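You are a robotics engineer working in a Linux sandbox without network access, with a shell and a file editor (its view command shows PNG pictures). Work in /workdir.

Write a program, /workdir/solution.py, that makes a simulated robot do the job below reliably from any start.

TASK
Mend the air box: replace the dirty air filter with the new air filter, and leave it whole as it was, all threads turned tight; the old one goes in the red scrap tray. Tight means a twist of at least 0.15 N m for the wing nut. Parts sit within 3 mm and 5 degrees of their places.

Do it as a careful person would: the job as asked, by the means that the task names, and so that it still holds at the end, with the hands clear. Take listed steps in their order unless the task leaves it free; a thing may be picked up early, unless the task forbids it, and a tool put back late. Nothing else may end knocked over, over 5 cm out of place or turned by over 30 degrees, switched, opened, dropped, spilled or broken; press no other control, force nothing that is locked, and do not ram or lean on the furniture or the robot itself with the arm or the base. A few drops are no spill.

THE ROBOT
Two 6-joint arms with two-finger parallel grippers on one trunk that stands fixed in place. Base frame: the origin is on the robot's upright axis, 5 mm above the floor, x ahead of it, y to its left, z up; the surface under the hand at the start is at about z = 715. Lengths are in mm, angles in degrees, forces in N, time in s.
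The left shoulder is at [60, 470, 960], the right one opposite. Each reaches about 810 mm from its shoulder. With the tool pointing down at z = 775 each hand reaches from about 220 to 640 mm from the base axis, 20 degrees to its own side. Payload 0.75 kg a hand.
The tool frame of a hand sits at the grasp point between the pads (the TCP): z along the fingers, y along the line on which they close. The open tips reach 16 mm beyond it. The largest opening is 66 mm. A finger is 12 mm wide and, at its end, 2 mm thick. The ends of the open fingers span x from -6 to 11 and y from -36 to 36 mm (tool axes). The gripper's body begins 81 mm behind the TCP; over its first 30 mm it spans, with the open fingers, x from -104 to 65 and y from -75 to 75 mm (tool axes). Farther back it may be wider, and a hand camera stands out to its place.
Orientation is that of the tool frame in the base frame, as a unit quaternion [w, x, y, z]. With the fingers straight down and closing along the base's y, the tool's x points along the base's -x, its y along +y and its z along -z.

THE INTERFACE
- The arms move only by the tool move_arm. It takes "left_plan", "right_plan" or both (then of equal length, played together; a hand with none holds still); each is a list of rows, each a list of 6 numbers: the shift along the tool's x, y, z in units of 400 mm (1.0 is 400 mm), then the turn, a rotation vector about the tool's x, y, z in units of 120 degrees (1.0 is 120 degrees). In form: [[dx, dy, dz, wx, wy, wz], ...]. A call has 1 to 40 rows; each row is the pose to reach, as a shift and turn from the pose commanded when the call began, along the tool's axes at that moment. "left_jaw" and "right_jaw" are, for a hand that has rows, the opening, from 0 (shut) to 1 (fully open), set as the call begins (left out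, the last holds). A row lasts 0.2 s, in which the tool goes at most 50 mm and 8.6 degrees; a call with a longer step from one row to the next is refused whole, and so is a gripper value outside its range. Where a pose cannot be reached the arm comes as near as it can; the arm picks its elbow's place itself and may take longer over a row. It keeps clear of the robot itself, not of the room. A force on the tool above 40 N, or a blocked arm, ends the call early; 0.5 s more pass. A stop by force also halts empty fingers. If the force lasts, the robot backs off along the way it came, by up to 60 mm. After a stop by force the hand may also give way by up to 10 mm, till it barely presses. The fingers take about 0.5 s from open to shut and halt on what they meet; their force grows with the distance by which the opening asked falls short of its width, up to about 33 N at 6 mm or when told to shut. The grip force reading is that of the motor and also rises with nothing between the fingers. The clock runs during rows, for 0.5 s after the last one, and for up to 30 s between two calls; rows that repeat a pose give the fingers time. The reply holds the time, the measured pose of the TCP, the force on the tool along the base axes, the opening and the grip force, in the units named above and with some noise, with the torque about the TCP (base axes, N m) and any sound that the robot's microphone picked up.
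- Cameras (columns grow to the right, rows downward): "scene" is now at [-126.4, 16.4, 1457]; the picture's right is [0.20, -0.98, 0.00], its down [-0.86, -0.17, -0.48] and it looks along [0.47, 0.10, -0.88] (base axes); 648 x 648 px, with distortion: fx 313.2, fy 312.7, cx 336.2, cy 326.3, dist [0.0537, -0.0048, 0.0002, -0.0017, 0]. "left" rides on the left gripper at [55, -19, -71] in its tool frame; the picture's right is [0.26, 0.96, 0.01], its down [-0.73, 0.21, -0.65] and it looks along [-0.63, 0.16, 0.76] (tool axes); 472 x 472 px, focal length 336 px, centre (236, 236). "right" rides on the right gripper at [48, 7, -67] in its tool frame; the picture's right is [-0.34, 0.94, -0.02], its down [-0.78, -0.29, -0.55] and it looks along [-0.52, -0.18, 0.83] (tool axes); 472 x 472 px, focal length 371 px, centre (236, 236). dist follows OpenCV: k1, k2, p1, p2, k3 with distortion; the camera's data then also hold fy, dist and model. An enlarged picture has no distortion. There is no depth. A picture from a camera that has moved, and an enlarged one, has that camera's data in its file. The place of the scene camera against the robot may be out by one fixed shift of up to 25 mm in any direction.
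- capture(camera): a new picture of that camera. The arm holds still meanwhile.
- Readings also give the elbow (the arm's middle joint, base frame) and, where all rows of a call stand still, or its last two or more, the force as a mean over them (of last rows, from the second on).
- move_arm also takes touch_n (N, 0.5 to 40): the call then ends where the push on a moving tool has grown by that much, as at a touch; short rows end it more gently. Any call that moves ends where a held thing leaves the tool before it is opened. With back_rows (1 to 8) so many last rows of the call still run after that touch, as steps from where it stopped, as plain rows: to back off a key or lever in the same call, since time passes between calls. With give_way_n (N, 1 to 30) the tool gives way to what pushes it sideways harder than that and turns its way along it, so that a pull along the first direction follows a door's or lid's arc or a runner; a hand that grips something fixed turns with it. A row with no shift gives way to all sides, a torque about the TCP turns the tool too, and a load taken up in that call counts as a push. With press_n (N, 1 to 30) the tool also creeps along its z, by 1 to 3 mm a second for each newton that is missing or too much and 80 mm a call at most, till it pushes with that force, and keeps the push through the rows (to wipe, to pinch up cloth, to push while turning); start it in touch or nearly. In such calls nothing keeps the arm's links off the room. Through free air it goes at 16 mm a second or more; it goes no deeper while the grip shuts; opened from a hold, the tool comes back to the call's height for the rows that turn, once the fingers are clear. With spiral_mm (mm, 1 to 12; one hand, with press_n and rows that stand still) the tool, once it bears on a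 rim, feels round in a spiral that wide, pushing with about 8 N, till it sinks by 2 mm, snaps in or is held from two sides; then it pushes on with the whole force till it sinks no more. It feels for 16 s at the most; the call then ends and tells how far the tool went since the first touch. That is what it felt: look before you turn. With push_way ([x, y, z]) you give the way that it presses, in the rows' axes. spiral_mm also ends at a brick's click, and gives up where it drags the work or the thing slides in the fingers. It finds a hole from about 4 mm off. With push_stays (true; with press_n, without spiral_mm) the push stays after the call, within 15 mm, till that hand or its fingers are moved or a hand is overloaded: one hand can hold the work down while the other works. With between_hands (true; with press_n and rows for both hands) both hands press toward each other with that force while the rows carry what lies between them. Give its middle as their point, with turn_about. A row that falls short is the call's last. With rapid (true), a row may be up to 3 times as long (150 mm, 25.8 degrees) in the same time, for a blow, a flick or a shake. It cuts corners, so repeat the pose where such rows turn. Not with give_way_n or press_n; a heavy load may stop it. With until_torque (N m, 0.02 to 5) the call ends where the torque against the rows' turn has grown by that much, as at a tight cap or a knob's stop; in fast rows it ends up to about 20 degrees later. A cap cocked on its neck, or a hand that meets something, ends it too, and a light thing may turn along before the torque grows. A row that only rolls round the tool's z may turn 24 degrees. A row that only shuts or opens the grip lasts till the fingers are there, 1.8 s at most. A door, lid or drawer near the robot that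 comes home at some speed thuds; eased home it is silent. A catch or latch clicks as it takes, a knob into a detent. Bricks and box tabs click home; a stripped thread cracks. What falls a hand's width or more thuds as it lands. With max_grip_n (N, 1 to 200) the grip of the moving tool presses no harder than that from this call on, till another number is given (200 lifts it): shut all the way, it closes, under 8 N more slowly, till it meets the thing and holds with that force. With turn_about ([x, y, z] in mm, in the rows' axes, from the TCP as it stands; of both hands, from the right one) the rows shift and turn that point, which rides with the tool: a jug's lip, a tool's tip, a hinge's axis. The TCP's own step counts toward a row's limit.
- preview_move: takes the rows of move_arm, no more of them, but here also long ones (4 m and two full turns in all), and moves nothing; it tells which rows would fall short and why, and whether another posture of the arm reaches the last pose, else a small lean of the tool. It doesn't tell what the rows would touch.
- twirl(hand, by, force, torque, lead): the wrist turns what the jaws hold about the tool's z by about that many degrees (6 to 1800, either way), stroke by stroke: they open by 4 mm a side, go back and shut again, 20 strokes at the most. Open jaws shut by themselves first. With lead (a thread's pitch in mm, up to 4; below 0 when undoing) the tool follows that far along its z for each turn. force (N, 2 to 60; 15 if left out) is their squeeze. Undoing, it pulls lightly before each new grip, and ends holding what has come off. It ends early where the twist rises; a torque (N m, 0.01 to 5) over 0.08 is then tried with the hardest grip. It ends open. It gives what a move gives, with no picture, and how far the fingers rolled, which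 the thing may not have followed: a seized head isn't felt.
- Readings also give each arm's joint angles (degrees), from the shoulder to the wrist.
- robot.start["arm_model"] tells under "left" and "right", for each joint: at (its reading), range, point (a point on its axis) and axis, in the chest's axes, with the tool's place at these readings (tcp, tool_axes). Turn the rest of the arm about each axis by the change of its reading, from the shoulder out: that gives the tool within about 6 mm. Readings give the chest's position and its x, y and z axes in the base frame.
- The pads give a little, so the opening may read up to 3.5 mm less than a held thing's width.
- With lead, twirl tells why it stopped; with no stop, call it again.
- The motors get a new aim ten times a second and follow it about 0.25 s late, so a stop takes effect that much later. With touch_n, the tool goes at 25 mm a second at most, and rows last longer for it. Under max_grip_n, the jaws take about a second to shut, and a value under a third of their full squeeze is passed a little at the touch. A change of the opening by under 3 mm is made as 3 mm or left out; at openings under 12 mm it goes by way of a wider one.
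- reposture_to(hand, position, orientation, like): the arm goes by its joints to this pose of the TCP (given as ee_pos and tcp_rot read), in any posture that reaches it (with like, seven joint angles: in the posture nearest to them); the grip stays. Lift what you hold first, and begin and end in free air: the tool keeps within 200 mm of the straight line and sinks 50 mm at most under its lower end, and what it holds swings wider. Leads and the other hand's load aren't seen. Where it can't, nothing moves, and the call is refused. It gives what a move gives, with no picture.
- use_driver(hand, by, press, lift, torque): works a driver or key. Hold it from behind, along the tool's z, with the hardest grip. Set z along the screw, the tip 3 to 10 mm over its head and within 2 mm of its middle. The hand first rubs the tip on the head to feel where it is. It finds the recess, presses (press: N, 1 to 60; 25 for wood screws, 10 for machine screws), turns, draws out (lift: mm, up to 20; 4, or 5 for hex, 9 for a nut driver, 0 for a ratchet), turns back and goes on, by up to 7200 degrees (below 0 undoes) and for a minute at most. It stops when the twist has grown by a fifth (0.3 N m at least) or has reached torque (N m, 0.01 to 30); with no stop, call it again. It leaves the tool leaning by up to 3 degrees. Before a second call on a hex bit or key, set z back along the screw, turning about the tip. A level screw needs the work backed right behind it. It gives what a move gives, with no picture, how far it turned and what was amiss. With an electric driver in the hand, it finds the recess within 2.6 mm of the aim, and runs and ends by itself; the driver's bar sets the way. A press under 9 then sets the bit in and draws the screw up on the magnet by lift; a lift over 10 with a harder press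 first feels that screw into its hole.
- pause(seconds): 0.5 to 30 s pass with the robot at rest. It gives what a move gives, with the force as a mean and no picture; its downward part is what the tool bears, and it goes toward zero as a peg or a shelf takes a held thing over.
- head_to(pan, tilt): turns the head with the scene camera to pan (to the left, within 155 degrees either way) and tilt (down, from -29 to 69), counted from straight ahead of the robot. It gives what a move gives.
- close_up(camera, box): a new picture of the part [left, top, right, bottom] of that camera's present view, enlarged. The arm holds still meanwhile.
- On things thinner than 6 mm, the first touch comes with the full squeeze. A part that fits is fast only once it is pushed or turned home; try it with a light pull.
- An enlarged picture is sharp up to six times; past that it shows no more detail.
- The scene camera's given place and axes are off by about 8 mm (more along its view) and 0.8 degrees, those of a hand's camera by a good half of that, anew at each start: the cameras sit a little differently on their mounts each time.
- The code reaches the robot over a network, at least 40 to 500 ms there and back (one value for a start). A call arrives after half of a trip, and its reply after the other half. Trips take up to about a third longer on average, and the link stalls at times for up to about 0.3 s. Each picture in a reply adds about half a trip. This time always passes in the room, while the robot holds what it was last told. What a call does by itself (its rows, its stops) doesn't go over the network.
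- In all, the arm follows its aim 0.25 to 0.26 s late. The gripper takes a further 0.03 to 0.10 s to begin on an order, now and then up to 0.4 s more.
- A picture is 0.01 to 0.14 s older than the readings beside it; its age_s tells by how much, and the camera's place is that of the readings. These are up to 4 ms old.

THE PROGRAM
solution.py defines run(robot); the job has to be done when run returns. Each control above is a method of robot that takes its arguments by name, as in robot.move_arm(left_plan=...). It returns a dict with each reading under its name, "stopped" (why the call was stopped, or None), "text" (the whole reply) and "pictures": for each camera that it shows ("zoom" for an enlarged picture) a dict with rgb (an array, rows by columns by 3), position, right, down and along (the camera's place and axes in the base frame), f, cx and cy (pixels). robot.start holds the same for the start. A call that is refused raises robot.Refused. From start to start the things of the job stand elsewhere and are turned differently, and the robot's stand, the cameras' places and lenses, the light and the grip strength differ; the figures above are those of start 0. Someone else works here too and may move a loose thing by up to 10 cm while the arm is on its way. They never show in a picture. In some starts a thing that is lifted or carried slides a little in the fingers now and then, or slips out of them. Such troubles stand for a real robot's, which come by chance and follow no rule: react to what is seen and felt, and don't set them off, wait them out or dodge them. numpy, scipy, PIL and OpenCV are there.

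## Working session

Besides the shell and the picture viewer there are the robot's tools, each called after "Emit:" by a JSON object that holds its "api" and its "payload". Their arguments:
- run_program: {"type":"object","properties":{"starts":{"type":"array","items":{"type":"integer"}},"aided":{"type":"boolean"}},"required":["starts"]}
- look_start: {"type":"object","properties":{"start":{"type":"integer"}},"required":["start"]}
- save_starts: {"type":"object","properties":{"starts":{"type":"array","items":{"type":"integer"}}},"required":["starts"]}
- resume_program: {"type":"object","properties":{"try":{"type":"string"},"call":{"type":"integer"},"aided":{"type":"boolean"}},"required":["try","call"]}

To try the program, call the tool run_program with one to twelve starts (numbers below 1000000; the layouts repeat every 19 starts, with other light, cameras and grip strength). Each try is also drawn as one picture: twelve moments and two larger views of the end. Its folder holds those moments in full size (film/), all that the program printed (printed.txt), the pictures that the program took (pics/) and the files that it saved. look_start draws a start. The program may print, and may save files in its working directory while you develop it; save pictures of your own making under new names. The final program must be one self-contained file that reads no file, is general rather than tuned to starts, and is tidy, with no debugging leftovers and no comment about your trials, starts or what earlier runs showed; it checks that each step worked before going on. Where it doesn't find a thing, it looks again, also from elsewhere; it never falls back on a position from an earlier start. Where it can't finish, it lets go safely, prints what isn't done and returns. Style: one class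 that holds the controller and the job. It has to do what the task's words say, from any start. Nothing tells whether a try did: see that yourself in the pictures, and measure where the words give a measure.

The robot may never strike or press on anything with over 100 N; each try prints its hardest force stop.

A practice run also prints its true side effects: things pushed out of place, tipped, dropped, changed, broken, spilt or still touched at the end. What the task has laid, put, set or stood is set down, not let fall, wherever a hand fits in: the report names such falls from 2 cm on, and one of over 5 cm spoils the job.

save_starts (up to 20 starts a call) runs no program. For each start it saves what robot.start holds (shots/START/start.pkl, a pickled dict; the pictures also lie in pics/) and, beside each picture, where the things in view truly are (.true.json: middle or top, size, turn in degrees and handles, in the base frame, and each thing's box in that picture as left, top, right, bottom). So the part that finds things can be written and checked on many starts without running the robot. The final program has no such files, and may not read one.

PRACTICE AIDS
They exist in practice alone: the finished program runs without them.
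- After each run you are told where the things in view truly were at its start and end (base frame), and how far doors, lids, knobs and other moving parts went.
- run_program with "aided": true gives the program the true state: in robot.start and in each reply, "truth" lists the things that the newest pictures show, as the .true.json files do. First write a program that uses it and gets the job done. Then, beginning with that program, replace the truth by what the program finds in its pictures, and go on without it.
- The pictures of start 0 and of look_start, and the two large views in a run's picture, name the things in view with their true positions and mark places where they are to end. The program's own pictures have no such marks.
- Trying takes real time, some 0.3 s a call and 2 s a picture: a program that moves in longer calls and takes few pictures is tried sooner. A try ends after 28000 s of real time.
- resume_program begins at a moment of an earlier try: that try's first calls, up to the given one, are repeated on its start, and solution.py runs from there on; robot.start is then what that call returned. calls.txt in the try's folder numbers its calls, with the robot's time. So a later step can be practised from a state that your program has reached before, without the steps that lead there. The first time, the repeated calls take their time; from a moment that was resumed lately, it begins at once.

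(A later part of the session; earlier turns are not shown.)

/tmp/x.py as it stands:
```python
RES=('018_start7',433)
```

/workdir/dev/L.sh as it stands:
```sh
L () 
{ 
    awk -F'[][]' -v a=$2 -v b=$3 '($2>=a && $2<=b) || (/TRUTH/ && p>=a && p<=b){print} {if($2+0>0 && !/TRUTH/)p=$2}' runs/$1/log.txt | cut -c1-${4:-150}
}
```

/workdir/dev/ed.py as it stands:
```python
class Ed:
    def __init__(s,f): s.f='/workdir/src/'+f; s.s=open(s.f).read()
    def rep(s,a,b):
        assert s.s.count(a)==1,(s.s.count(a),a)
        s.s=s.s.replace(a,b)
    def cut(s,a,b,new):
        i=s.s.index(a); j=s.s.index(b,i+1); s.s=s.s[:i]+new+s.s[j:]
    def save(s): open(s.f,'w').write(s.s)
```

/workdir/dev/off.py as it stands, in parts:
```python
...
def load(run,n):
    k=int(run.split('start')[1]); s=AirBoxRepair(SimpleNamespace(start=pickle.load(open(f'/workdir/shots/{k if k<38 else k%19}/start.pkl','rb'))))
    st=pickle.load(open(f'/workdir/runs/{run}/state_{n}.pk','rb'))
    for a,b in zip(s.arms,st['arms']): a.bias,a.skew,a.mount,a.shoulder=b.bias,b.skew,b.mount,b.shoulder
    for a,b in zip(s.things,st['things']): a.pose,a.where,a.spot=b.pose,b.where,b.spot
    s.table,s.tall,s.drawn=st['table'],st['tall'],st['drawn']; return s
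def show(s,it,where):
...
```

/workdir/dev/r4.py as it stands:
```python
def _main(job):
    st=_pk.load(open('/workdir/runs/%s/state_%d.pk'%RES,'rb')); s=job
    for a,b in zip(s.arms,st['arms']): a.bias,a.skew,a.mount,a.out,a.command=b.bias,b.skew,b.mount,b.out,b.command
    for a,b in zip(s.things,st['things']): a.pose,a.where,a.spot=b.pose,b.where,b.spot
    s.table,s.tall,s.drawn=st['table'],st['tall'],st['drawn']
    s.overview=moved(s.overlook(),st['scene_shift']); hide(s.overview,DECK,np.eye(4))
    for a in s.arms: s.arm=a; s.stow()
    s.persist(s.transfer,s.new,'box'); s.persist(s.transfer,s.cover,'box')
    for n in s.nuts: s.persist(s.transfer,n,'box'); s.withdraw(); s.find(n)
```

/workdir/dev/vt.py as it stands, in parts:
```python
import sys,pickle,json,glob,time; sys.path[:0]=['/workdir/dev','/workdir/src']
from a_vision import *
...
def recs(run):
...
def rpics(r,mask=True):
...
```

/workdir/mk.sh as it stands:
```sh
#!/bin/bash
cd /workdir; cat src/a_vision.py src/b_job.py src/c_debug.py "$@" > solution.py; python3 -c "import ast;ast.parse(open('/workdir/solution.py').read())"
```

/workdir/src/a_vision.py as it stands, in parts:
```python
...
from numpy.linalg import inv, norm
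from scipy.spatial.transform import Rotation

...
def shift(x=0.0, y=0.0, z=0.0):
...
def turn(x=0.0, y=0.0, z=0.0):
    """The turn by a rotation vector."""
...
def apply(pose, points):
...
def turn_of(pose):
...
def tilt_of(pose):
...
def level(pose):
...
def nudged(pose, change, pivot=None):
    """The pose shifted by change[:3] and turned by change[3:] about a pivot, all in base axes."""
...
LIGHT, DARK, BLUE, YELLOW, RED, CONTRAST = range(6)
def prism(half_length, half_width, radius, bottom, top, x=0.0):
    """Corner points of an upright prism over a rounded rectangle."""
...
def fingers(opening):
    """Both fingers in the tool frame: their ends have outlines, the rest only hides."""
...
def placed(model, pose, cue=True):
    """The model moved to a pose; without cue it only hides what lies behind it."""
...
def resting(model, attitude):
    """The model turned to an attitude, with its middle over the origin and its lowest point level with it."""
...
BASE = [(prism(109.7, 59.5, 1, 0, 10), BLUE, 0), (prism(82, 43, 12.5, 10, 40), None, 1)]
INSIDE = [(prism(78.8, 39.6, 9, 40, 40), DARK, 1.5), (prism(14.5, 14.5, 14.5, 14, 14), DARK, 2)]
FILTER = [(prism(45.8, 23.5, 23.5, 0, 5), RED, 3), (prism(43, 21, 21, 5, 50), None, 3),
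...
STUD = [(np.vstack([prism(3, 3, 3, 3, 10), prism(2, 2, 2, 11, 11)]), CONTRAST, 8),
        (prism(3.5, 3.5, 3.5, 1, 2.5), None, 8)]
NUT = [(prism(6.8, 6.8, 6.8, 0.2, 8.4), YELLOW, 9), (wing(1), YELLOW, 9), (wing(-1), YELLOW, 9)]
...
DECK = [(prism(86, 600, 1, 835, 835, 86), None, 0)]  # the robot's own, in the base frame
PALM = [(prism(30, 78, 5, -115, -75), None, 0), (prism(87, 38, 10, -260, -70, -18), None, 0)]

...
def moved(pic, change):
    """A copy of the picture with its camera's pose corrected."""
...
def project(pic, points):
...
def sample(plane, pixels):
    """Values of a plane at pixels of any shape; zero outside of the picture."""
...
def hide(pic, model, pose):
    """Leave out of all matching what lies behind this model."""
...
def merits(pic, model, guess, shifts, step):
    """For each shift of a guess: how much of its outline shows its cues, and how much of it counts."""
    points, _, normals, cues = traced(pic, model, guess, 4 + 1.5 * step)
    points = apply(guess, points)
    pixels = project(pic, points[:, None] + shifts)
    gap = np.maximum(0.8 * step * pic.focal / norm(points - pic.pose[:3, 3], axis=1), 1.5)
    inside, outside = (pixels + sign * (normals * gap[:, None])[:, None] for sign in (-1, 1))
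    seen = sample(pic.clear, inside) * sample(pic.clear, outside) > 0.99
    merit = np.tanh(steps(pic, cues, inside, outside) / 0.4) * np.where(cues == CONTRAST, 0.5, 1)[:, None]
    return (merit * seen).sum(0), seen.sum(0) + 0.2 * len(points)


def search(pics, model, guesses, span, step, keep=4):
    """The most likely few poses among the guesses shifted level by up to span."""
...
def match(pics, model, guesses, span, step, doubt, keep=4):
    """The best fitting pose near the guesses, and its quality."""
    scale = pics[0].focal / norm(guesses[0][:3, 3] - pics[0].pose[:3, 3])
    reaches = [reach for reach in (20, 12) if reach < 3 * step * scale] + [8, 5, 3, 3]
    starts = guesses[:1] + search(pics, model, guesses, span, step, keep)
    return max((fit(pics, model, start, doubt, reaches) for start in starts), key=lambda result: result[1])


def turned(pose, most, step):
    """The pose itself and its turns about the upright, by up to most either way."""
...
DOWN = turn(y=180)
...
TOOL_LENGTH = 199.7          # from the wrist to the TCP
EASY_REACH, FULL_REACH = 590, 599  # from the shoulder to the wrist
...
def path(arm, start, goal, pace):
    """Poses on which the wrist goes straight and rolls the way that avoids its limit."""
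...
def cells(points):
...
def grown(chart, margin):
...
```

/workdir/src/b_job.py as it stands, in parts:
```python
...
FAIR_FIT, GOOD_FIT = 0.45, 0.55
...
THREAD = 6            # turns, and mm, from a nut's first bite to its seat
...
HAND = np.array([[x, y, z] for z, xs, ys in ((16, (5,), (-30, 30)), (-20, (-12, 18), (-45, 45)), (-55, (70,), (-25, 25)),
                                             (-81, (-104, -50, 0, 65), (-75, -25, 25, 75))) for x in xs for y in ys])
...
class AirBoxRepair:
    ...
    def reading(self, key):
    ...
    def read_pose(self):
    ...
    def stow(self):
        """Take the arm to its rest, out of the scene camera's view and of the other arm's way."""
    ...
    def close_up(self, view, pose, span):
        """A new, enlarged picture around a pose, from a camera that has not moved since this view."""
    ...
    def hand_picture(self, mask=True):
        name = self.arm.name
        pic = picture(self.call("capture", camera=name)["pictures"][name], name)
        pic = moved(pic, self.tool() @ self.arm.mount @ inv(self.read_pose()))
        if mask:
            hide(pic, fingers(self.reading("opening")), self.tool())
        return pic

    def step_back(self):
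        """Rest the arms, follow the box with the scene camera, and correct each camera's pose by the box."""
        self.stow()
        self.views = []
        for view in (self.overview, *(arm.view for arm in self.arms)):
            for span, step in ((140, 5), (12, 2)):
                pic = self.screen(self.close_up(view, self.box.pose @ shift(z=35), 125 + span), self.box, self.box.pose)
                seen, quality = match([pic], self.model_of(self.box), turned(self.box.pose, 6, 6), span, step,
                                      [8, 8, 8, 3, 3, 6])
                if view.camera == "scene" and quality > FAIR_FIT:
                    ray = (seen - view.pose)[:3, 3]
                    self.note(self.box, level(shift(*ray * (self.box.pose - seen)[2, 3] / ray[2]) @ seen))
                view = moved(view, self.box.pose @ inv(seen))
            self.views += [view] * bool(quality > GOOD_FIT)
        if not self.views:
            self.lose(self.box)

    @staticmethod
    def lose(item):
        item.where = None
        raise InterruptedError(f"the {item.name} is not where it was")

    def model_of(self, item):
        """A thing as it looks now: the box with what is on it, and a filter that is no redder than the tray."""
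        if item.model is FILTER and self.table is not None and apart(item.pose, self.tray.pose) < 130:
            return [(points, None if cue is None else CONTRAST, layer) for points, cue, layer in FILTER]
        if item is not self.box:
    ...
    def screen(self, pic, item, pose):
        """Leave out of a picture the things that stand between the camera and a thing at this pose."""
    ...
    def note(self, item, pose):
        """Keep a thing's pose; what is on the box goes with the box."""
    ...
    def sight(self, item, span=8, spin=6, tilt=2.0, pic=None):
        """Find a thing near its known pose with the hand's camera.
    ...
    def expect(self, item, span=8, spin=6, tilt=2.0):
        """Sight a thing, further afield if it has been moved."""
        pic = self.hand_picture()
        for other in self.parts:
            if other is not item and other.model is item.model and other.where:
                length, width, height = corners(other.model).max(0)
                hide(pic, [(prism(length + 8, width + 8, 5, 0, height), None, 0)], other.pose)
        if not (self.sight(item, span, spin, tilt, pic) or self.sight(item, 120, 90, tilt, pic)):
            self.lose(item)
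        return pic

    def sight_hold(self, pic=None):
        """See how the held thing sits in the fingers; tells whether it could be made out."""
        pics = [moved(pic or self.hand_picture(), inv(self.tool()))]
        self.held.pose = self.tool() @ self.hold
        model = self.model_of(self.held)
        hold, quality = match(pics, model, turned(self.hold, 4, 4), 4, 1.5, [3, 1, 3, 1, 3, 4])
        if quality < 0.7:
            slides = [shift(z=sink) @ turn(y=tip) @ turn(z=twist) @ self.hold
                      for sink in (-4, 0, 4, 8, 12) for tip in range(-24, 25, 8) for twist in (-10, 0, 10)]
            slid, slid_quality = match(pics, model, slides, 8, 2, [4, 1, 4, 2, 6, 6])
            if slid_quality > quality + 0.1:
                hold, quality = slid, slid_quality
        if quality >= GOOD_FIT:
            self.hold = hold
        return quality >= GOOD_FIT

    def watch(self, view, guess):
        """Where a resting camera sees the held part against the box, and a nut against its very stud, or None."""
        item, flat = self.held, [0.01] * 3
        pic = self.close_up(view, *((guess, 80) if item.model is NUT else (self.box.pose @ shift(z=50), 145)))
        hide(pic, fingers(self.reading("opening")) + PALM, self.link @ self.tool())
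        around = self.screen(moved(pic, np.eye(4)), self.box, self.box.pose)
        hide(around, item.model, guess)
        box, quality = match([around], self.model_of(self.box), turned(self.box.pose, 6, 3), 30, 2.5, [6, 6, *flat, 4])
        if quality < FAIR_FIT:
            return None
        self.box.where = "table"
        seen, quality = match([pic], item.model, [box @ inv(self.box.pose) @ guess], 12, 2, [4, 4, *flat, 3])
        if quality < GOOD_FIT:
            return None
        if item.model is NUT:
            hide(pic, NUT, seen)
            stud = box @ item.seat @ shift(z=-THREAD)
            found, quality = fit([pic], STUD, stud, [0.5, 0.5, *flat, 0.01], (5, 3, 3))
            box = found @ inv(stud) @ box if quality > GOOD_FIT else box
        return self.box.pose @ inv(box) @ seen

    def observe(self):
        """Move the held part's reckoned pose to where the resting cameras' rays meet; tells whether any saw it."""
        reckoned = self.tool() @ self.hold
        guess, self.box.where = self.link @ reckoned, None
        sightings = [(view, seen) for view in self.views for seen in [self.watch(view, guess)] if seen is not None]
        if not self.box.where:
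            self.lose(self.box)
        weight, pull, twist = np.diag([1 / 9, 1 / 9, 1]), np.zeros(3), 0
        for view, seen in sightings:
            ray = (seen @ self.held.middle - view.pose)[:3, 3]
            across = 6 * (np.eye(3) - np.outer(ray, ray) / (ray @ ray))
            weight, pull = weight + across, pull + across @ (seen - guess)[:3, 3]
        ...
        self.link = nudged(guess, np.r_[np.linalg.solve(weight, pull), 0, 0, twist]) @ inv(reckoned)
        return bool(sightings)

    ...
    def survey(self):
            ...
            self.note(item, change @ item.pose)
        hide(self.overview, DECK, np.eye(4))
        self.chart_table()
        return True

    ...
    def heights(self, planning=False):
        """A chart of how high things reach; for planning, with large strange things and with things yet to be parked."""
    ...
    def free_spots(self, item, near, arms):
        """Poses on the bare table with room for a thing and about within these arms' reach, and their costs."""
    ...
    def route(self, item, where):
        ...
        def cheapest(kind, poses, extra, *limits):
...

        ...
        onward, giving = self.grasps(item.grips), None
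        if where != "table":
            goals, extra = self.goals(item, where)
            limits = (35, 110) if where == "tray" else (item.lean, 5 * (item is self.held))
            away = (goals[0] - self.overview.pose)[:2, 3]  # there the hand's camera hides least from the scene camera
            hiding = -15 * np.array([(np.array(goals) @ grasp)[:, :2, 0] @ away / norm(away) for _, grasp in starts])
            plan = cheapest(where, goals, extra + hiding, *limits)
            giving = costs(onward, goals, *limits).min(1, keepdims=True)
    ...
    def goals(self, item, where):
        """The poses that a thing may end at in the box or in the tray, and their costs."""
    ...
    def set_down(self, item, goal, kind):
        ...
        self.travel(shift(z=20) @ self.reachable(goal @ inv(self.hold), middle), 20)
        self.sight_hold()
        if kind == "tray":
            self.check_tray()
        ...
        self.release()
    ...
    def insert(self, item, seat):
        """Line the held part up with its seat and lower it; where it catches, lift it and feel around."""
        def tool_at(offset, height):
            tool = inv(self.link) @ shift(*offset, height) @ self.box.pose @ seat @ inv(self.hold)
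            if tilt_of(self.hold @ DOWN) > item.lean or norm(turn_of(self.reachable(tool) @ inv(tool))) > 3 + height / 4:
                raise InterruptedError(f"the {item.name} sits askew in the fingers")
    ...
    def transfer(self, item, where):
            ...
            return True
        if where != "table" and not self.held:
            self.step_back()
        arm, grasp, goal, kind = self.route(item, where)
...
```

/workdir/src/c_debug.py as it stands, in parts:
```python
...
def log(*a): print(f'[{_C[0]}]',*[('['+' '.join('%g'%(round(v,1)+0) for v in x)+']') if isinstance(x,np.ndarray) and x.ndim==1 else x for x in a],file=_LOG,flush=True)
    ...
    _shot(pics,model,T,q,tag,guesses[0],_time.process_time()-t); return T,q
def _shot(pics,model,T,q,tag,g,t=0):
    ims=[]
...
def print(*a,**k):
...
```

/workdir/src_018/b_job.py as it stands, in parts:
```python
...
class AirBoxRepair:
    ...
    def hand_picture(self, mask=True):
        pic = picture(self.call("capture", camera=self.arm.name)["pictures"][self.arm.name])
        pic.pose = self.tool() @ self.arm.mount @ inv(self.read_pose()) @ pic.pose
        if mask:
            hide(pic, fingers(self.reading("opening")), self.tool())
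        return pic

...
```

View /tmp/m.png

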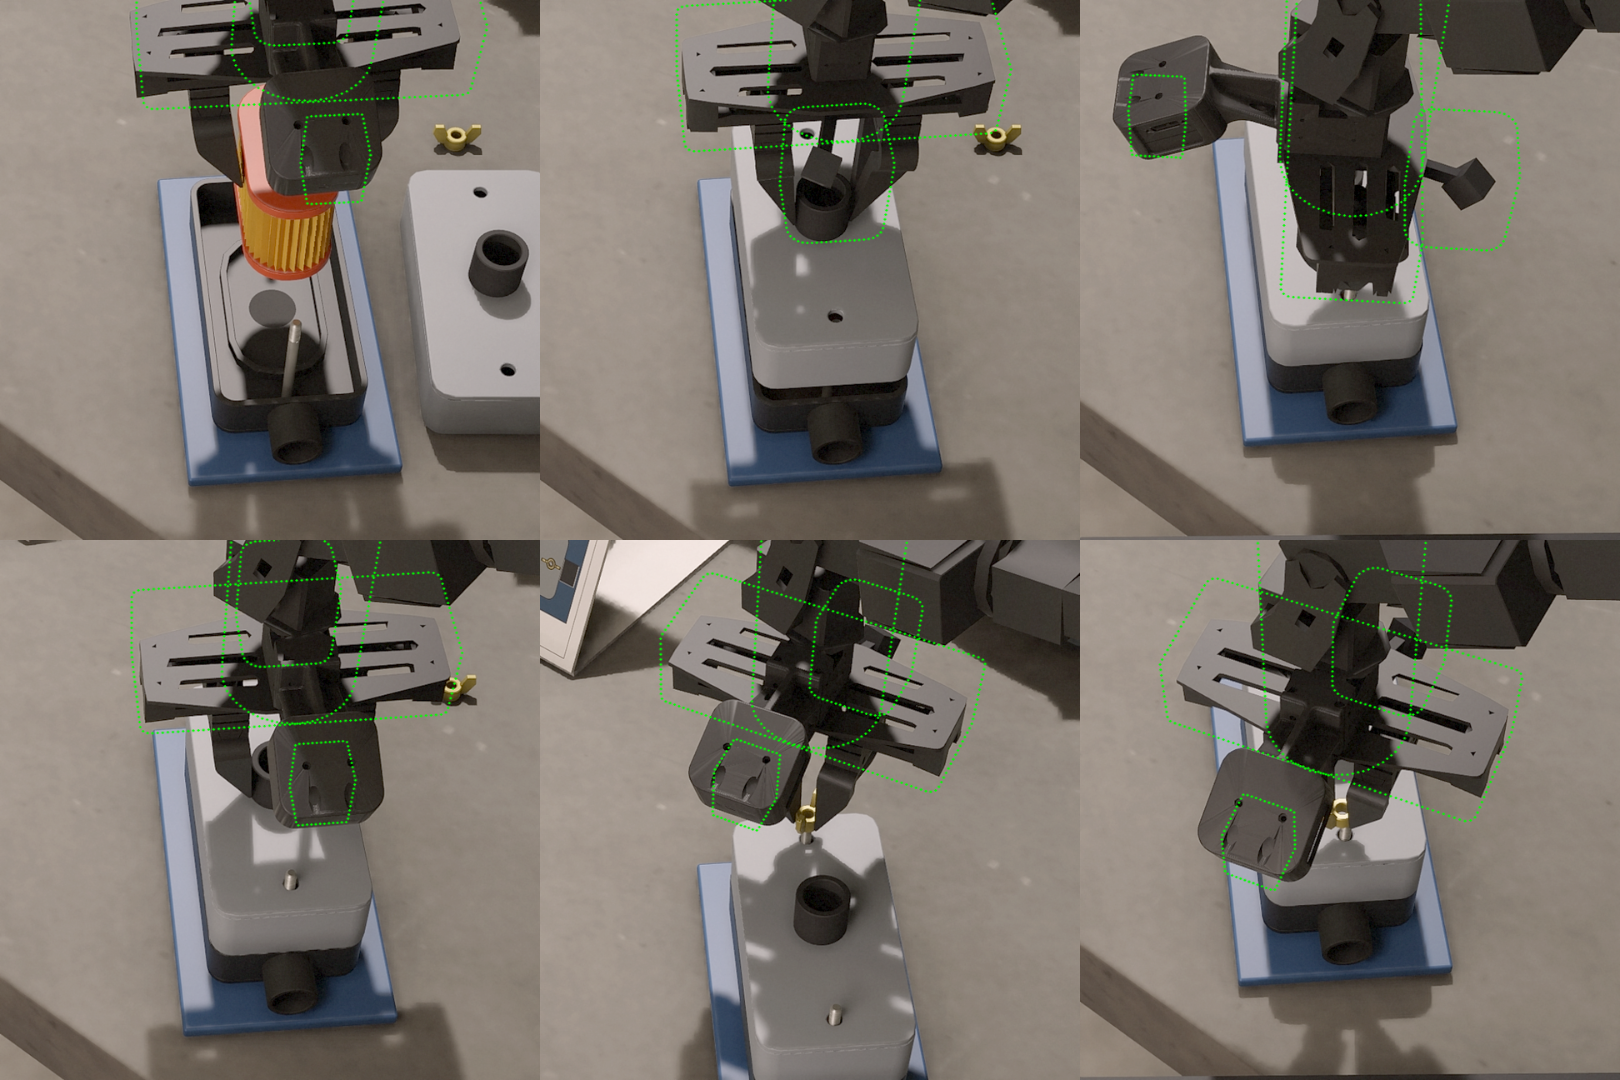

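```bash
cd /workdir && cat > /tmp/e.py <<'EOF'
import sys; sys.path.insert(0,'/workdir/dev')
from ed import Ed
e=Ed('a_vision.py')
e.rep("PALM = [(prism(30, 78, 5, -115, -75), None, 0), (prism(87, 38, 10, -260, -70, -18), None, 0)]",
"""PALM = [(points, None, 0) for points in (prism(23, 76, 5, -108, -78), prism(34, 34, 34, -260, -85),
                                         prism(42, 25, 10, -140, -85, -64), prism(23, 22, 10, -82, -58, 43))]""")
e.rep('''    """The best fitting pose near the guesses, and its quality."""''','''    """The best fitting pose near the guesses, and its quality; the first guess wins unless clearly beaten."""''')
e.rep("""    starts = guesses[:1] + search(pics, model, guesses, span, step, keep)
    return max((fit(pics, model, start, doubt, reaches) for start in starts), key=lambda result: result[1])
""","""    fits = [fit(pics, model, start, doubt, reaches) for start in search(pics, model, guesses, span, step, keep)]
    first = fit(pics, model, guesses[0], doubt)
    return max([first] + fits, key=lambda result: result[1] + 0.06 * (result is first))
""")
e.rep("seen.sum(0) + 0.2 * len(points)","seen.sum(0) + 0.2 * len(points) + 1")
e.save()
e=Ed('b_job.py')
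e.cut("            away = (goals[0]","            plan = cheapest(where","""            toward = (self.overview.pose - goals[0])[:2, 3]
            facing = np.array([toward / norm(toward) @ (np.array(goals) @ grasp)[:, :2, :2] for _, grasp in starts])
            hiding = -40 * abs(facing).min(2) - 8 * facing[..., 0]  # what the hand hides from the scene camera
""")
e.cut("    def watch(self, view, guess):","    def observe(",'''    def watch(self, view, guess):
        """Where a resting camera sees the held part against the box, or None.

        A nut is known by the fingertips round it, too, and is seen against its very stud.
        """
        item, flat, tool = self.held, [0.01] * 3, guess @ inv(self.hold)
        small, hand = item.model is NUT, fingers(self.reading("opening"))
        pic = self.close_up(view, *((guess, 80) if small else (self.box.pose @ shift(z=50), 145)))
        hide(pic, PALM + hand * (not small), tool)
        around = self.screen(moved(pic, np.eye(4)), self.box, self.box.pose)
        hide(around, placed(item.model, self.hold) + hand, tool)
        box, quality = fit([around], self.model_of(self.box), self.box.pose, [4, 4, *flat, 3])
        if quality < FAIR_FIT:
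            return None
        self.box.where = "table"
        model = item.model + [(points, cue, layer + 10) for points, cue, layer in placed(hand, inv(self.hold))] * small
        seen, quality = match([pic], model, [guess], 12, 2, [4, 4, *flat, 3])
        if quality < GOOD_FIT:
            return None
        if small:
            hide(pic, model, seen)
            stud = box @ item.seat @ shift(z=-THREAD)
            found, quality = fit([pic], STUD, stud, [0.5, 0.5, *flat, 0.01], (5, 3, 3))
            box = found @ inv(stud) @ box if quality > GOOD_FIT else box
        return self.box.pose @ inv(box) @ seen

''')
e.rep("turned(self.hold, 4, 4), 4, 1.5, [3, 1, 3, 1, 3, 4])","turned(self.hold, 20, 5), 4, 1.5, [3, 1, 3, 0.3, 2, 4])")
e.rep("slides, 8, 2, [4, 1, 4, 2, 6, 6])","slides, 8, 2, [4, 1, 4, 1, 6, 6])")
e.rep("""        pic = self.hand_picture()
        self.sight_hold(pic)
        if item.model is NUT:
            hide(pic, NUT, self.tool() @ self.hold)
            self.sight(self.box, 12, pic=pic)
""","""        self.sight_hold()
""")
e.rep("""    def sight_hold(self, pic=None):""","""    def sight_hold(self):""")
e.rep("moved(pic or self.hand_picture(), inv(self.tool()))","moved(self.hand_picture(), inv(self.tool()))")
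e.rep("""        if where != "table" and not self.held:
""","""        if where != "table":
""")
e.save()
e=Ed('c_debug.py')
e.rep("def _shot(","""_fit=fit
def fit(pics,model,guess,*a):
    T,q=_fit(pics,model,guess,*a); f=_sys._getframe(1)
    if f.f_code.co_name=='watch': _shot(pics,model,T,q,'wfit_'+('stud' if model is STUD else 'box'),guess)
    return T,q
def _shot(""")
e.save()
EOF
python3 /tmp/e.py; ./mk.sh dev/r4.py /tmp/x.py; python3 dev/mont.py /tmp/m.png 1 1500 runs/025_start7/032_*; python3 -c "
import cv2
i=cv2.imread('/workdir/runs/025_start7/032_seek_newfilte.jpg'); cv2.imwrite('/tmp/m.png',cv2.resize(i,None,fx=.7,fy=.7,interpolation=cv2.INTER_AREA))"
```

```text
(no output)
```

View /tmp/m.png

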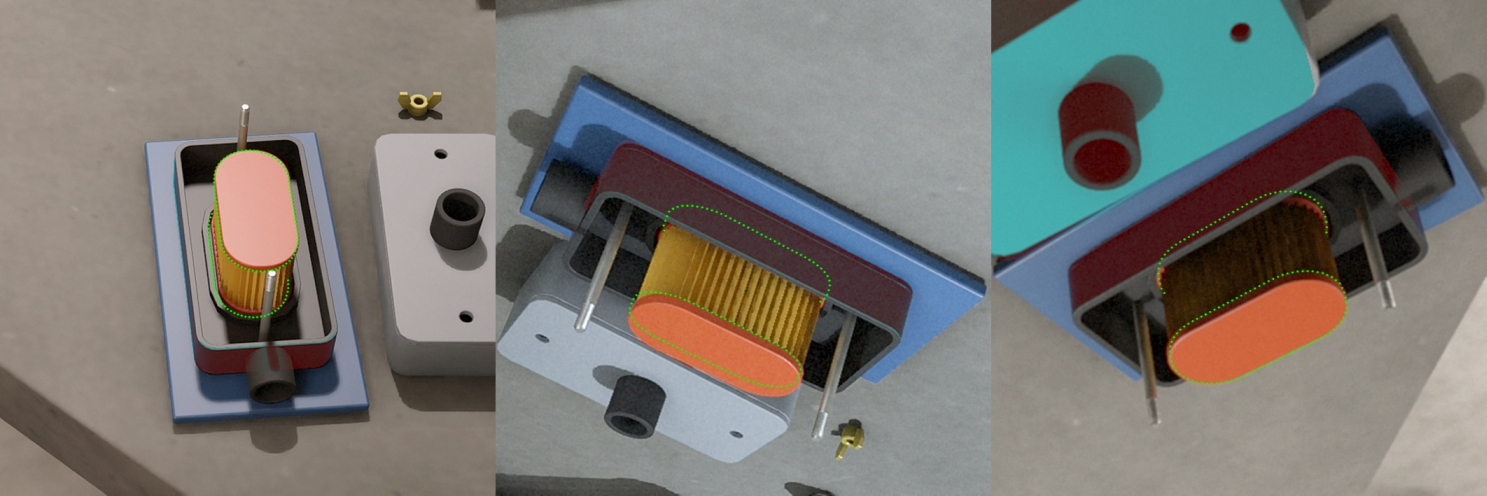

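```bash
cd /workdir && cat > dev/reg.py <<'EOF'
import sys; sys.path.insert(0,'/workdir/dev')
from vt import *
from multiprocessing import Pool
cv2.setNumThreads(1)
def variants(m):
    shut=any(p[2]==5 and True for p in m) and any(p[2]==6 and p[1] is not None for p in m)
    w=[m[0],(m[1][0],DARK,1)]+m[2:]
    rods=[] if any(p[2]==5 for p in m) else [(prism(3,3,3,45,82,x),CONTRAST,3.5) for x in (64,-64)]
    return {'old':m,'wall':w,'rods':w+rods}
def job(a):
    run,n=a; r=recs(run)[n]; p=rpics(r)[0]; out={}
    rng=np.random.default_rng(n)
    for k,m in variants(r['model']).items():
        res=[fit([p],m,nudged(r['T'],np.r_[rng.normal(0,6,2),0,rng.normal(0,1.5,3)]*(i>0)),[8,8,8,3,3,6],(12,8,5,3,3)) for i in range(14)]
        T,q=max(res,key=lambda x:x[1]); P=np.array([[64,0,90],[-64,0,90],[0,0,14]])
        d=[abs(project(p,apply(t,P))-project(p,apply(T,P))).max()*norm((T-p.pose)[:3,3])/p.focal for t,_ in res]
        out[k]=(q,max([x[1] for x,e in zip(res,d) if e>2]+[0]),sum(e<1 for e in d),project(p,apply(T,P)).mean(0))
    return n,len(r['model']),len(p.rgb),out
if __name__=='__main__':
    run=sys.argv[1]; R=recs(run); ns=[r['n'] for r in R if r['tag'].startswith('step_back')][1::2]
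    for n,l,s,o in Pool(8).map(job,[(run,n) for n in ns[:15]]):
        print(n,l,s,' | '.join('%s %.2f/%.2f %2d %s'%(k,*v[:3],np.round(v[3]-o['rods'][3],1)) for k,v in o.items()))
EOF
nproc; python3 dev/reg.py 025_start7
```

```text
2
1 8 648 old 0.72/0.67 10 [-0.6 -0. ] | wall 0.70/0.47 11 [-0.6 -0.2] | rods 0.72/0.53  6 [0. 0.]
3 8 472 old 0.83/0.59  9 [-0.  -0.4] | wall 0.85/0.60  9 [-0. -0.] | rods 0.85/0.64  7 [0. 0.]
5 8 472 old 0.69/0.55  4 [0.8 0.4] | wall 0.75/0.63  6 [-0.2  0.2] | rods 0.73/0.63  6 [0. 0.]
27 8 648 old 0.74/0.45  6 [-1.1 -0.8] | wall 0.73/0.62  6 [0.6 0. ] | rods 0.74/0.52  7 [0. 0.]
29 8 472 old 0.75/0.64  1 [-7.1  3.5] | wall 0.74/0.55  2 [-7.2  3.9] | rods 0.61/0.57  1 [0. 0.]
31 8 472 old 0.64/0.47  9 [1.  0.5] | wall 0.60/0.52  8 [-0.4 -0. ] | rods 0.64/0.52  6 [0. 0.]
46 11 648 old 0.74/0.47  5 [-0.8 -0.9] | wall 0.74/0.42 10 [-0.2 -0.5] | rods 0.74/0.49  5 [0. 0.]
48 11 472 old 0.77/0.62 11 [1.4 1.2] | wall 0.80/0.51 10 [0.1 0. ] | rods 0.82/0.61  9 [0. 0.]
50 11 472 old 0.71/0.54 11 [ 0.8 -0.1] | wall 0.77/0.34 13 [-0.2 -0. ] | rods 0.76/0.59  8 [0. 0.]
298 6 648 old 0.70/0.55  9 [-1.7 -0.6] | wall 0.77/0.57  9 [-0.  0.] | rods 0.77/0.51  9 [0. 0.]
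300 6 472 old 0.82/0.82  5 [ -9.3 -12.1] | wall 0.90/0.74  1 [-0.4 -0.7] | rods 0.82/0.74  1 [0. 0.]
302 6 472 old 0.96/0.71 12 [-0.2  0.2] | wall 0.72/0.60 12 [-0.  0.] | rods 0.71/0.55 11 [0. 0.]
305 17 648 old 0.87/0.39 10 [-0.1 -0. ] | wall 0.85/0.48  8 [-0. -0.] | rods 0.85/0.51  7 [0. 0.]
307 17 472 old 0.87/0.56 11 [ 0.  -0.1] | wall 0.87/0.58 10 [-0. -0.] | rods 0.87/0.66 11 [0. 0.]
309 17 472 old 0.83/0.59 11 [-0.3 -0.1] | wall 0.74/0.50 11 [-0. -0.] | rods 0.74/0.56 10 [0. 0.]
```

```bash
cd /workdir && cat > /tmp/e.py <<'EOF'
import sys; sys.path.insert(0,'/workdir/dev')
from ed import Ed
e=Ed('a_vision.py')
e.rep("INSIDE = [","WALL = [(prism(82, 43, 12.5, 10, 40), DARK, 1.2)]\nINSIDE = [")
e.save()
e=Ed('b_job.py')
e.cut("    def step_back(self):","    @staticmethod\n    def lose",'''    def registered(self, view):
        """A resting camera's view with its pose corrected by the box; the scene camera tells where the box stands."""
        better = view
        for span, step in ((140, 5), (20, 2)):
            pic = self.screen(self.close_up(better, self.box.pose @ shift(z=35), 120 + span), self.box, self.box.pose)
            seen, quality = match([pic], self.model_of(self.box) + WALL, turned(self.box.pose, 6, 3), span, step,
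                                  [8, 8, 8, step, step, 6], 8)
            if quality < FAIR_FIT:
                return view
            ray = (seen - pic.pose)[:3, 3]
            if view.camera == "scene":
                self.note(self.box, level(shift(*ray * (self.box.pose - seen)[2, 3] / ray[2]) @ seen))
            aim = Rotation.align_vectors((self.box.pose - pic.pose)[:3, 3], ray)[0].as_rotvec(degrees=True)
            better = moved(better, nudged(np.eye(4), np.r_[0, 0, 0, aim], pic.pose[:3, 3]))
        self.views.append(moved(view.whole, self.box.pose @ inv(seen) @ pic.fix))
        return self.views[-1]

    def step_back(self):
        """Rest the arms, so that all three cameras see the box."""
        self.stow()
        self.views = []
        self.overview = self.registered(self.overview)
        for arm in self.arms:
            arm.view = self.registered(arm.view)
        if not self.views:
            self.lose(self.box)

''')
e.rep("""        pic = moved(pic, self.tool() @ self.arm.mount @ inv(self.read_pose()))
        if mask:
            hide(pic, fingers(self.reading("opening")), self.tool())
""","""        pic.pose = self.tool() @ self.arm.mount @ inv(self.read_pose()) @ pic.pose
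        if mask:
            hide(pic, fingers(self.reading("opening")), self.tool())
""")
e.rep("        hide(self.overview, DECK, np.eye(4))\n","        hide(self.overview.whole, DECK, inv(change))\n")
e.save()
EOF
python3 /tmp/e.py; sed -i "s/hide(s.overview,DECK,np.eye(4))/hide(s.overview.whole,DECK,inv(st['scene_shift']))/" dev/r4.py; ./mk.sh dev/r4.py /tmp/x.py
cat > dev/ob.py <<'EOF'
import sys,re,glob,numpy as np
for d in sorted(glob.glob(f'/workdir/runs/{sys.argv[1]}*'),key=lambda x:int(x.split('start')[-1])):
    print('==',d.split('/')[-1]); cur=None; rows=[]; fin=[]; reg=[]
    for l in open(d+'/log.txt'):
        if '] insert' in l: cur=dict(n=l.split()[2][:3],e=[],low=[],miss=0,c=l.split()[0]); rows.append(cur)
        if re.match(r'\[\d+\] (screw_on|!!|transfer|find)',l): cur=None
        v=[np.array(x.split(),float) for x in re.findall(r' \[([-\d. e]+)\]',l)]
        if cur and '  observe' in l and len(v)==3:
            cur['e'].append((v[0]-v[1])[:3]); cur['miss']+='False' in l
        if cur and '  lower' in l: cur['low'].append(float(l.split()[2]))
        if '  find' in l and len(v)==2: fin.append(l.split()[2][0]+':'+','.join('%.0f'%x for x in (v[0]-v[1])[:3]))
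        if 'registered' in l: reg.append(float(l.split()[5]))
    for r in rows:
        e=np.array(r['e']).reshape(-1,3)
        print('  ',r['c'],r['n'],'obs',len(e),'blind',r['miss'],'med',np.median(e,0).round(1) if len(e) else '','max',abs(e).max().round(1) if len(e) else '','low',*['%.0f'%x for x in r['low']])
    print('   find',*fin,'reg min',np.sort(reg)[:4])
EOF
```

```text
(no output)
```

Emit:
{"api": "resume_program", "payload": {"try": "018_start7", "call": 433, "aided": true}}

```text
start 7: the program ran to its end; ended at 1071 s after 398 calls; force stops 0; side effects: none; picture: runs/026_start7/film.png
truly, at the start (base frame, mm): black air box middle [461.0, 10.0, 761.0], turned -176.0 degrees; new air filter middle [437.0, -312.0, 744.0], turned -14.0 degrees; grey air box cover middle [461.0, 10.0, 789.0], turned -176.0 degrees; wing nut middle [525.0, 15.0, 804.0], turned -176.0 degrees; wing nut middle [398.0, 6.0, 804.0], turned -176.0 degrees; scrap top [671.0, 255.0, 720.0], turned -103.0 degrees; red scrap tray middle [671.0, 255.0, 733.0], turned -103.0 degrees
truly, at the end (base frame, mm): black air box middle [400.0, -75.0, 761.0], turned -176.0 degrees; new air filter middle [399.0, -76.0, 758.0], turned -175.0 degrees; grey air box cover middle [400.0, -75.0, 789.0], turned -177.0 degrees; wing nut middle [464.0, -71.0, 810.0], turned 34.0 degrees; wing nut middle [336.0, -79.0, 810.0], turned 34.0 degrees; dirty air filter middle [677.0, 267.0, 748.0], turned -179.0 degrees; scrap top [671.0, 255.0, 720.0], turned -103.0 degrees; blue tray middle [241.0, -560.0, 730.0], turned -129.0 degrees
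```

```bash
cd /workdir && python3 dev/ob.py 026; python3 dev/st.py 026
```

```text
== 026_start7
   [33] new obs 22 blind 9 med [-0.6 -2.   0. ] max 5.8 low 6 9 9 6 8 2
   [210] cov obs 7 blind 0 med [-0.3  0.9 -0.2] max 1.2 low 0
   [289] fir obs 4 blind 0 med [-0.5  1.1  0.2] max 2.1 low 1
   [362] sec obs 3 blind 0 med [-0.2  0.1  0.1] max 0.4 low -0
   find b:-0,-1,0 b:-0,0,0 b:-0,1,0 b:-0,-1,0 reg min [0.59 0.62 0.64 0.65]
== 026_start7 [398] END real 961 cpu 67
    ins [['new', 6], ['cov', 1], ['fir', 1], ['sec', 1]] tw [] oor 0
```

```bash
cd /workdir && . dev/L.sh; L 026_start7 36 75 125 | head -42; cd runs/026_start7; python3 ../../dev/mont.py /tmp/m.png 4 420 $(ls 0[0-2]*_watch_new*.jpg | head -8)
```

```text
[37]   #8 sight_hold_newfilte r q 0.15 [4.5 3.7 52.7 5.7 180] chg [0 3.7 3.9 0 -0.1 5.7] 
[37]   #9 sight_hold_newfilte r q 0.70 [4.9 -1.7 65.3 -1 175.9] chg [20.6 -0.9 22.9 -0.3 27.7 9.2] 
[37]   sight_hold True [1.6 -0.6 17.5] tilt [1.3 3.9]
[39]   #10 wfit_box s q 0.77 [397.5 -72.4 714.7 3.8 0] chg [-0.2 0.1 0 0 0 0] 
[39]   #11 watch_newfilte s q 0.60 [391.4 -78.5 816.5 -176.9 0.3] chg [-4.5 -5 0 0 0 -0.8] 
[40]   #12 wfit_box l q 0.84 [397.5 -72.1 714.7 3.9 0] chg [-0.3 0.4 0 0 0 0.1] 
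[40]   #13 watch_newfilte l q 0.64 [393.1 -74.1 816.5 179.3 0.3] chg [-2.8 -0.6 0 0 0 -4.5] 
[40]   observe True [-4 -6 85.8 177.4 0.3] true [-4.3 -4.7 86 -1 5] link [-1.8 -5.3 -2]
[42]   #14 wfit_box s q 0.78 [397.5 -72.4 714.7 3.8 0] chg [-0.2 0.1 0 0 0 0] 
[42]   #15 watch_newfilte s q 0.61 [394.8 -72.2 817 -174.8 0.3] chg [-1.8 0.6 0 0 0 1.4] 
[43]   #16 wfit_box l q 0.82 [397.5 -72.1 714.7 3.9 0] chg [-0.3 0.4 0 0 0 0.1] 
[43]   #17 watch_newfilte l q 0.55 [396.1 -71.6 817 -178.6 0.3] chg [-0.4 1.1 0 0 0 -2.3] 
[43]   observe True [-1.6 0.2 87.9 179.5 0.3] true [-1.9 2.1 89 2 5] link [-1.9 -5.1 -2.4]
[61]   #18 wfit_box s q 0.65 [397.7 -72.3 714.7 3.9 0] chg [-0.1 0.2 0 0 0 0.1] 
[61]   #19 watch_newfilte s q 0.56 [397.4 -71.8 737.2 -173.1 0.1] chg [-0.6 0.7 0 0 0 3] 
[62]   #20 wfit_box l q 0.90 [397.5 -72.2 714.7 3.9 0] chg [-0.2 0.4 0 0 0 0.1] 
[62]   #21 watch_newfilte l q 0.57 [399.5 -77.3 737.2 -176.7 0.1] chg [1.5 -4.8 0 0 0 -0.7] 
[62]   observe True [-0.4 0.3 10.6 -178.8 0.1] true [0.1 2 10 2 5] link [-2.6 -4.9 -0.4]
[64]   #22 wfit_box s q 0.63 [397.7 -72.3 714.7 3.9 0] chg [-0.1 0.2 0 0 0 0.1] 
[64]   #23 watch_newfilte s q 0.62 [393.3 -70.1 738 -177.5 0.2] chg [-4.2 2.2 0 0 0 -1.1] 
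[65]   #24 wfit_box l q 0.90 [397.5 -72.2 714.7 3.9 0] chg [-0.2 0.3 0 0 0 0.1] 
[65]   #25 watch_newfilte l q 0.51 [398.5 -76 738 -176.8 0.2] chg [0.9 -3.6 0 0 0 -0.4] 
[65]   observe True [-3.8 2.4 9 178.6 0.2] true [1.1 0.9 9 1 5] link [-6.3 -3 -0.8]
[69]   #26 wfit_box s q 0.62 [397.7 -72.3 714.7 4 0] chg [-0.1 0.2 0 0 0 0.2] 
[69]   #27 watch_newfilte s q 0.63 [401 -74.6 737 -174.7 0.1] chg [2.9 -2.2 0 0 0 1.6] 
[70]   #28 wfit_box l q 0.89 [397.5 -72.2 714.7 3.9 0] chg [-0.2 0.3 0 0 0 0.1] 
[70]   #29 watch_newfilte l q 0.55 [402.6 -77.3 737 -176.9 0.1] chg [4.4 -4.9 0 0 0 -0.6] 
[70]   observe True [2.9 -2.4 8.6 -178.7 0.1] true [5 -0.3 8 2 5] link [-3.7 -5.5 -0.5]
[73]   #30 wfit_box s q 0.69 [397.7 -72.3 714.7 3.9 0] chg [-0.1 0.2 0 0 0 0.1] 
[73]   #31 watch_newfilte s q 0.55 [398.5 -71 738.1 -174.9 0.1] chg [0.2 1.2 0 0 0 1.3] 
[74]   #32 wfit_box l q 0.88 [397.6 -72.2 714.7 3.9 0] chg [-0.2 0.3 0 0 0 0.1] 
[74]   #33 watch_newfilte l q 0.40 [400.7 -70.5 738.1 -177.7 0.1] chg [2.4 1.7 0 0 0 -1.6] 
[74]   observe False [0.5 0.3 9.4 -179.9 0.1] true [2.1 1.9 9 1 5] link [-3.7 -5.4 -0.5]
```

View /tmp/m.png

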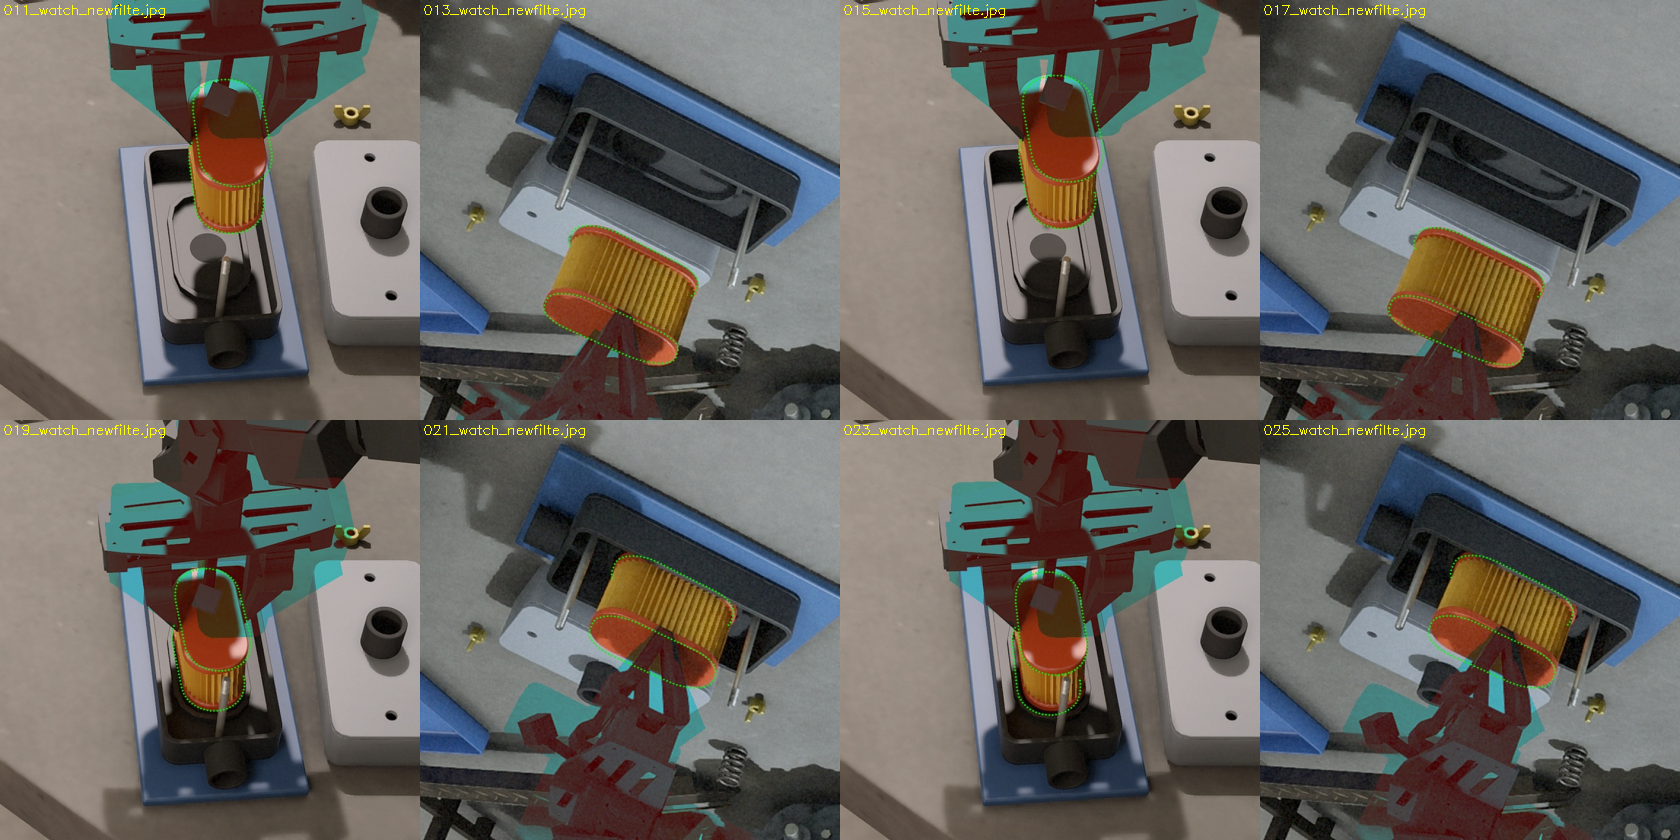

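```bash
cd /workdir && cat > /tmp/e.py <<'EOF'
import sys; sys.path.insert(0,'/workdir/dev')
from ed import Ed
e=Ed('b_job.py')
e.rep("""        seen, quality = match([pic], model, [guess], 12, 2, [4, 4, *flat, 3])
""","""        seen, quality = match([pic], model, [guess], 12, 2, [4, 4, *flat, 1] if small else [4, 4, 0.01, 2, 2, 3])
""")
e.cut("        weight, pull, twist = np.diag","        return bool(sightings)","""        weight, pull, middle = np.diag([0.1, 0.1, 1, 0.2, 0.2, 0.2]), np.zeros(6), (guess @ self.held.middle)[:3, 3]
        for view, seen in sightings:
            ray = middle - view.pose[:3, 3]
            along = np.outer(ray, ray) / (ray @ ray)
            trust = block_diag(6 * (np.eye(3) - along), 0.5 * np.eye(3) + 4 * along)
            weight += trust
            pull += trust @ np.r_[(seen @ self.held.middle)[:3, 3] - middle, turn_of(seen @ inv(guess))]
        self.link = nudged(guess, np.linalg.solve(weight, pull), middle) @ inv(reckoned)
""")
e.rep("if tilt_of(self.hold @ DOWN) > item.lean or norm","if tilt_of(tool @ DOWN) > item.lean + 4 or norm")
e.save()
e=Ed('a_vision.py')
e.rep("from scipy.spatial","from scipy.linalg import block_diag\nfrom scipy.spatial")
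e.save()
EOF
python3 /tmp/e.py; sed -i "s/s.table,s.tall,s.drawn=st\['table'\],st\['tall'\],st\['drawn'\]; return s/s.table,s.tall,s.drawn=st['table'],st['tall'],st['drawn']; s.overview=SimpleNamespace(pose=shift(-126,16,1457)); return s/" dev/off.py
cat > /tmp/t.py <<'EOF'
import sys; sys.path.insert(0,'/workdir/dev')
from off import *
s=load('018_start7',433); it=s.new
p0=shift(*it.pose[:2,3],s.box.pose[2,3]); it.pose=p0@resting(it.model,turn(90)); it.where='astray'
for g in it.side_grips[:1]+it.side_grips[3:4]:
  for t in (90,30,-30):
    T=resting(it.model,turn(t))@g@DOWN@shift(x=-4.5); print(t,'lean %.0f'%tilt_of(T@DOWN),apply(T,HAND)[:,2].round())
EOF
python3 /tmp/t.py
```

```text
90 lean 180 [ 15.  15. -21. -21. -21. -21. -56. -56. -82. -82. -82. -82. -82. -82. -82. -82. -82. -82. -82. -82. -82. -82. -82. -82.]
30 lean 120 [  6.  58. -25.  53. -25.  53. -25.  18. -82. -38.   5.  48. -82. -38.   5.  48. -82. -38.   5.  48. -82. -38.   5.  48.]
-30 lean 60 [ 14.  66.  19.  97.  19.  97.  54.  97.  23.  67. 110. 153.  23.  67. 110. 153.  23.  67. 110. 153.  23.  67. 110. 153.]
90 lean 0 [ 31.  31.  67.  67.  67.  67. 102. 102. 128. 128. 128. 128. 128. 128. 128. 128. 128. 128. 128. 128. 128. 128. 128. 128.]
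30 lean 60 [ 66.  14.  97.  19.  97.  19.  97.  54. 153. 110.  67.  23. 153. 110.  67.  23. 153. 110.  67.  23. 153. 110.  67.  23.]
-30 lean 120 [ 58.   6.  53. -25.  53. -25.  18. -25.  48.   5. -38. -82.  48.   5. -38. -82.  48.   5. -38. -82.  48.   5. -38. -82.]
```

```bash
cd /workdir && cat > /tmp/t.py <<'EOF'
import sys; sys.path.insert(0,'/workdir/dev')
from off import *
for run,n in (('018_start7',433),('018_start2',408)):
  s=load(run,n); it=s.new
  p0=shift(*it.pose[:2,3],s.box.pose[2,3]) if it.where!='box' else shift(410,-220,s.box.pose[2,3]); it.pose=p0@resting(it.model,turn(90)); it.where='astray'
  H=grown(s.heights(planning=True),15)
  for arm in s.arms:
    spots,extra=s.free_spots(it,it.pose,[arm]); g=it.side_grips[3]@DOWN@shift(x=-4.5)
    tools=np.vstack([spots@resting(it.model,turn(30))@g@turn(z=f) for f in (0,180)])
    axes=tools[:,:3,:3]; w=tools[:,:3,3]-TOOL_LENGTH*axes[:,:,2]-arm.shoulder
    ex=norm(w+[0,0,20],axis=1)-EASY_REACH+0.4*np.maximum(-40-w[:,2],0); st=(axes[:,:,2]*w).sum(1)/norm(w,axis=1)
    P=HAND[6:]@axes.transpose(0,2,1)+tools[:,None,:3,3]; cr=np.clip(sample(H,cells(P))+10-P[...,2],0,25).sum(1)
    print(arm.name,len(tools),'reach',(ex<0).sum(),'flex',(st<.65).sum(),'crowd',(cr<15).sum(),'r&f',((ex<0)&(st<.65)).sum(),[((ex<0)&(st<k)&(cr<15)).sum() for k in (.65,.75,.85,.9)],np.ptp(spots[:,:2,3],axis=0))
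EOF
python3 /tmp/t.py
```

```text
left 6000 reach 2556 flex 4840 crowd 987 r&f 1396 [np.int64(13), np.int64(16), np.int64(35), np.int64(36)] [200. 160.]
right 416 reach 200 flex 312 crowd 38 r&f 96 [np.int64(0), np.int64(0), np.int64(0), np.int64(0)] [280. 490.]
left 6000 reach 4756 flex 4958 crowd 17 r&f 3714 [np.int64(6), np.int64(7), np.int64(7), np.int64(7)] [280. 620.]
right 1444 reach 1388 flex 1252 crowd 1 r&f 1196 [np.int64(0), np.int64(0), np.int64(0), np.int64(1)] [250. 230.]
```

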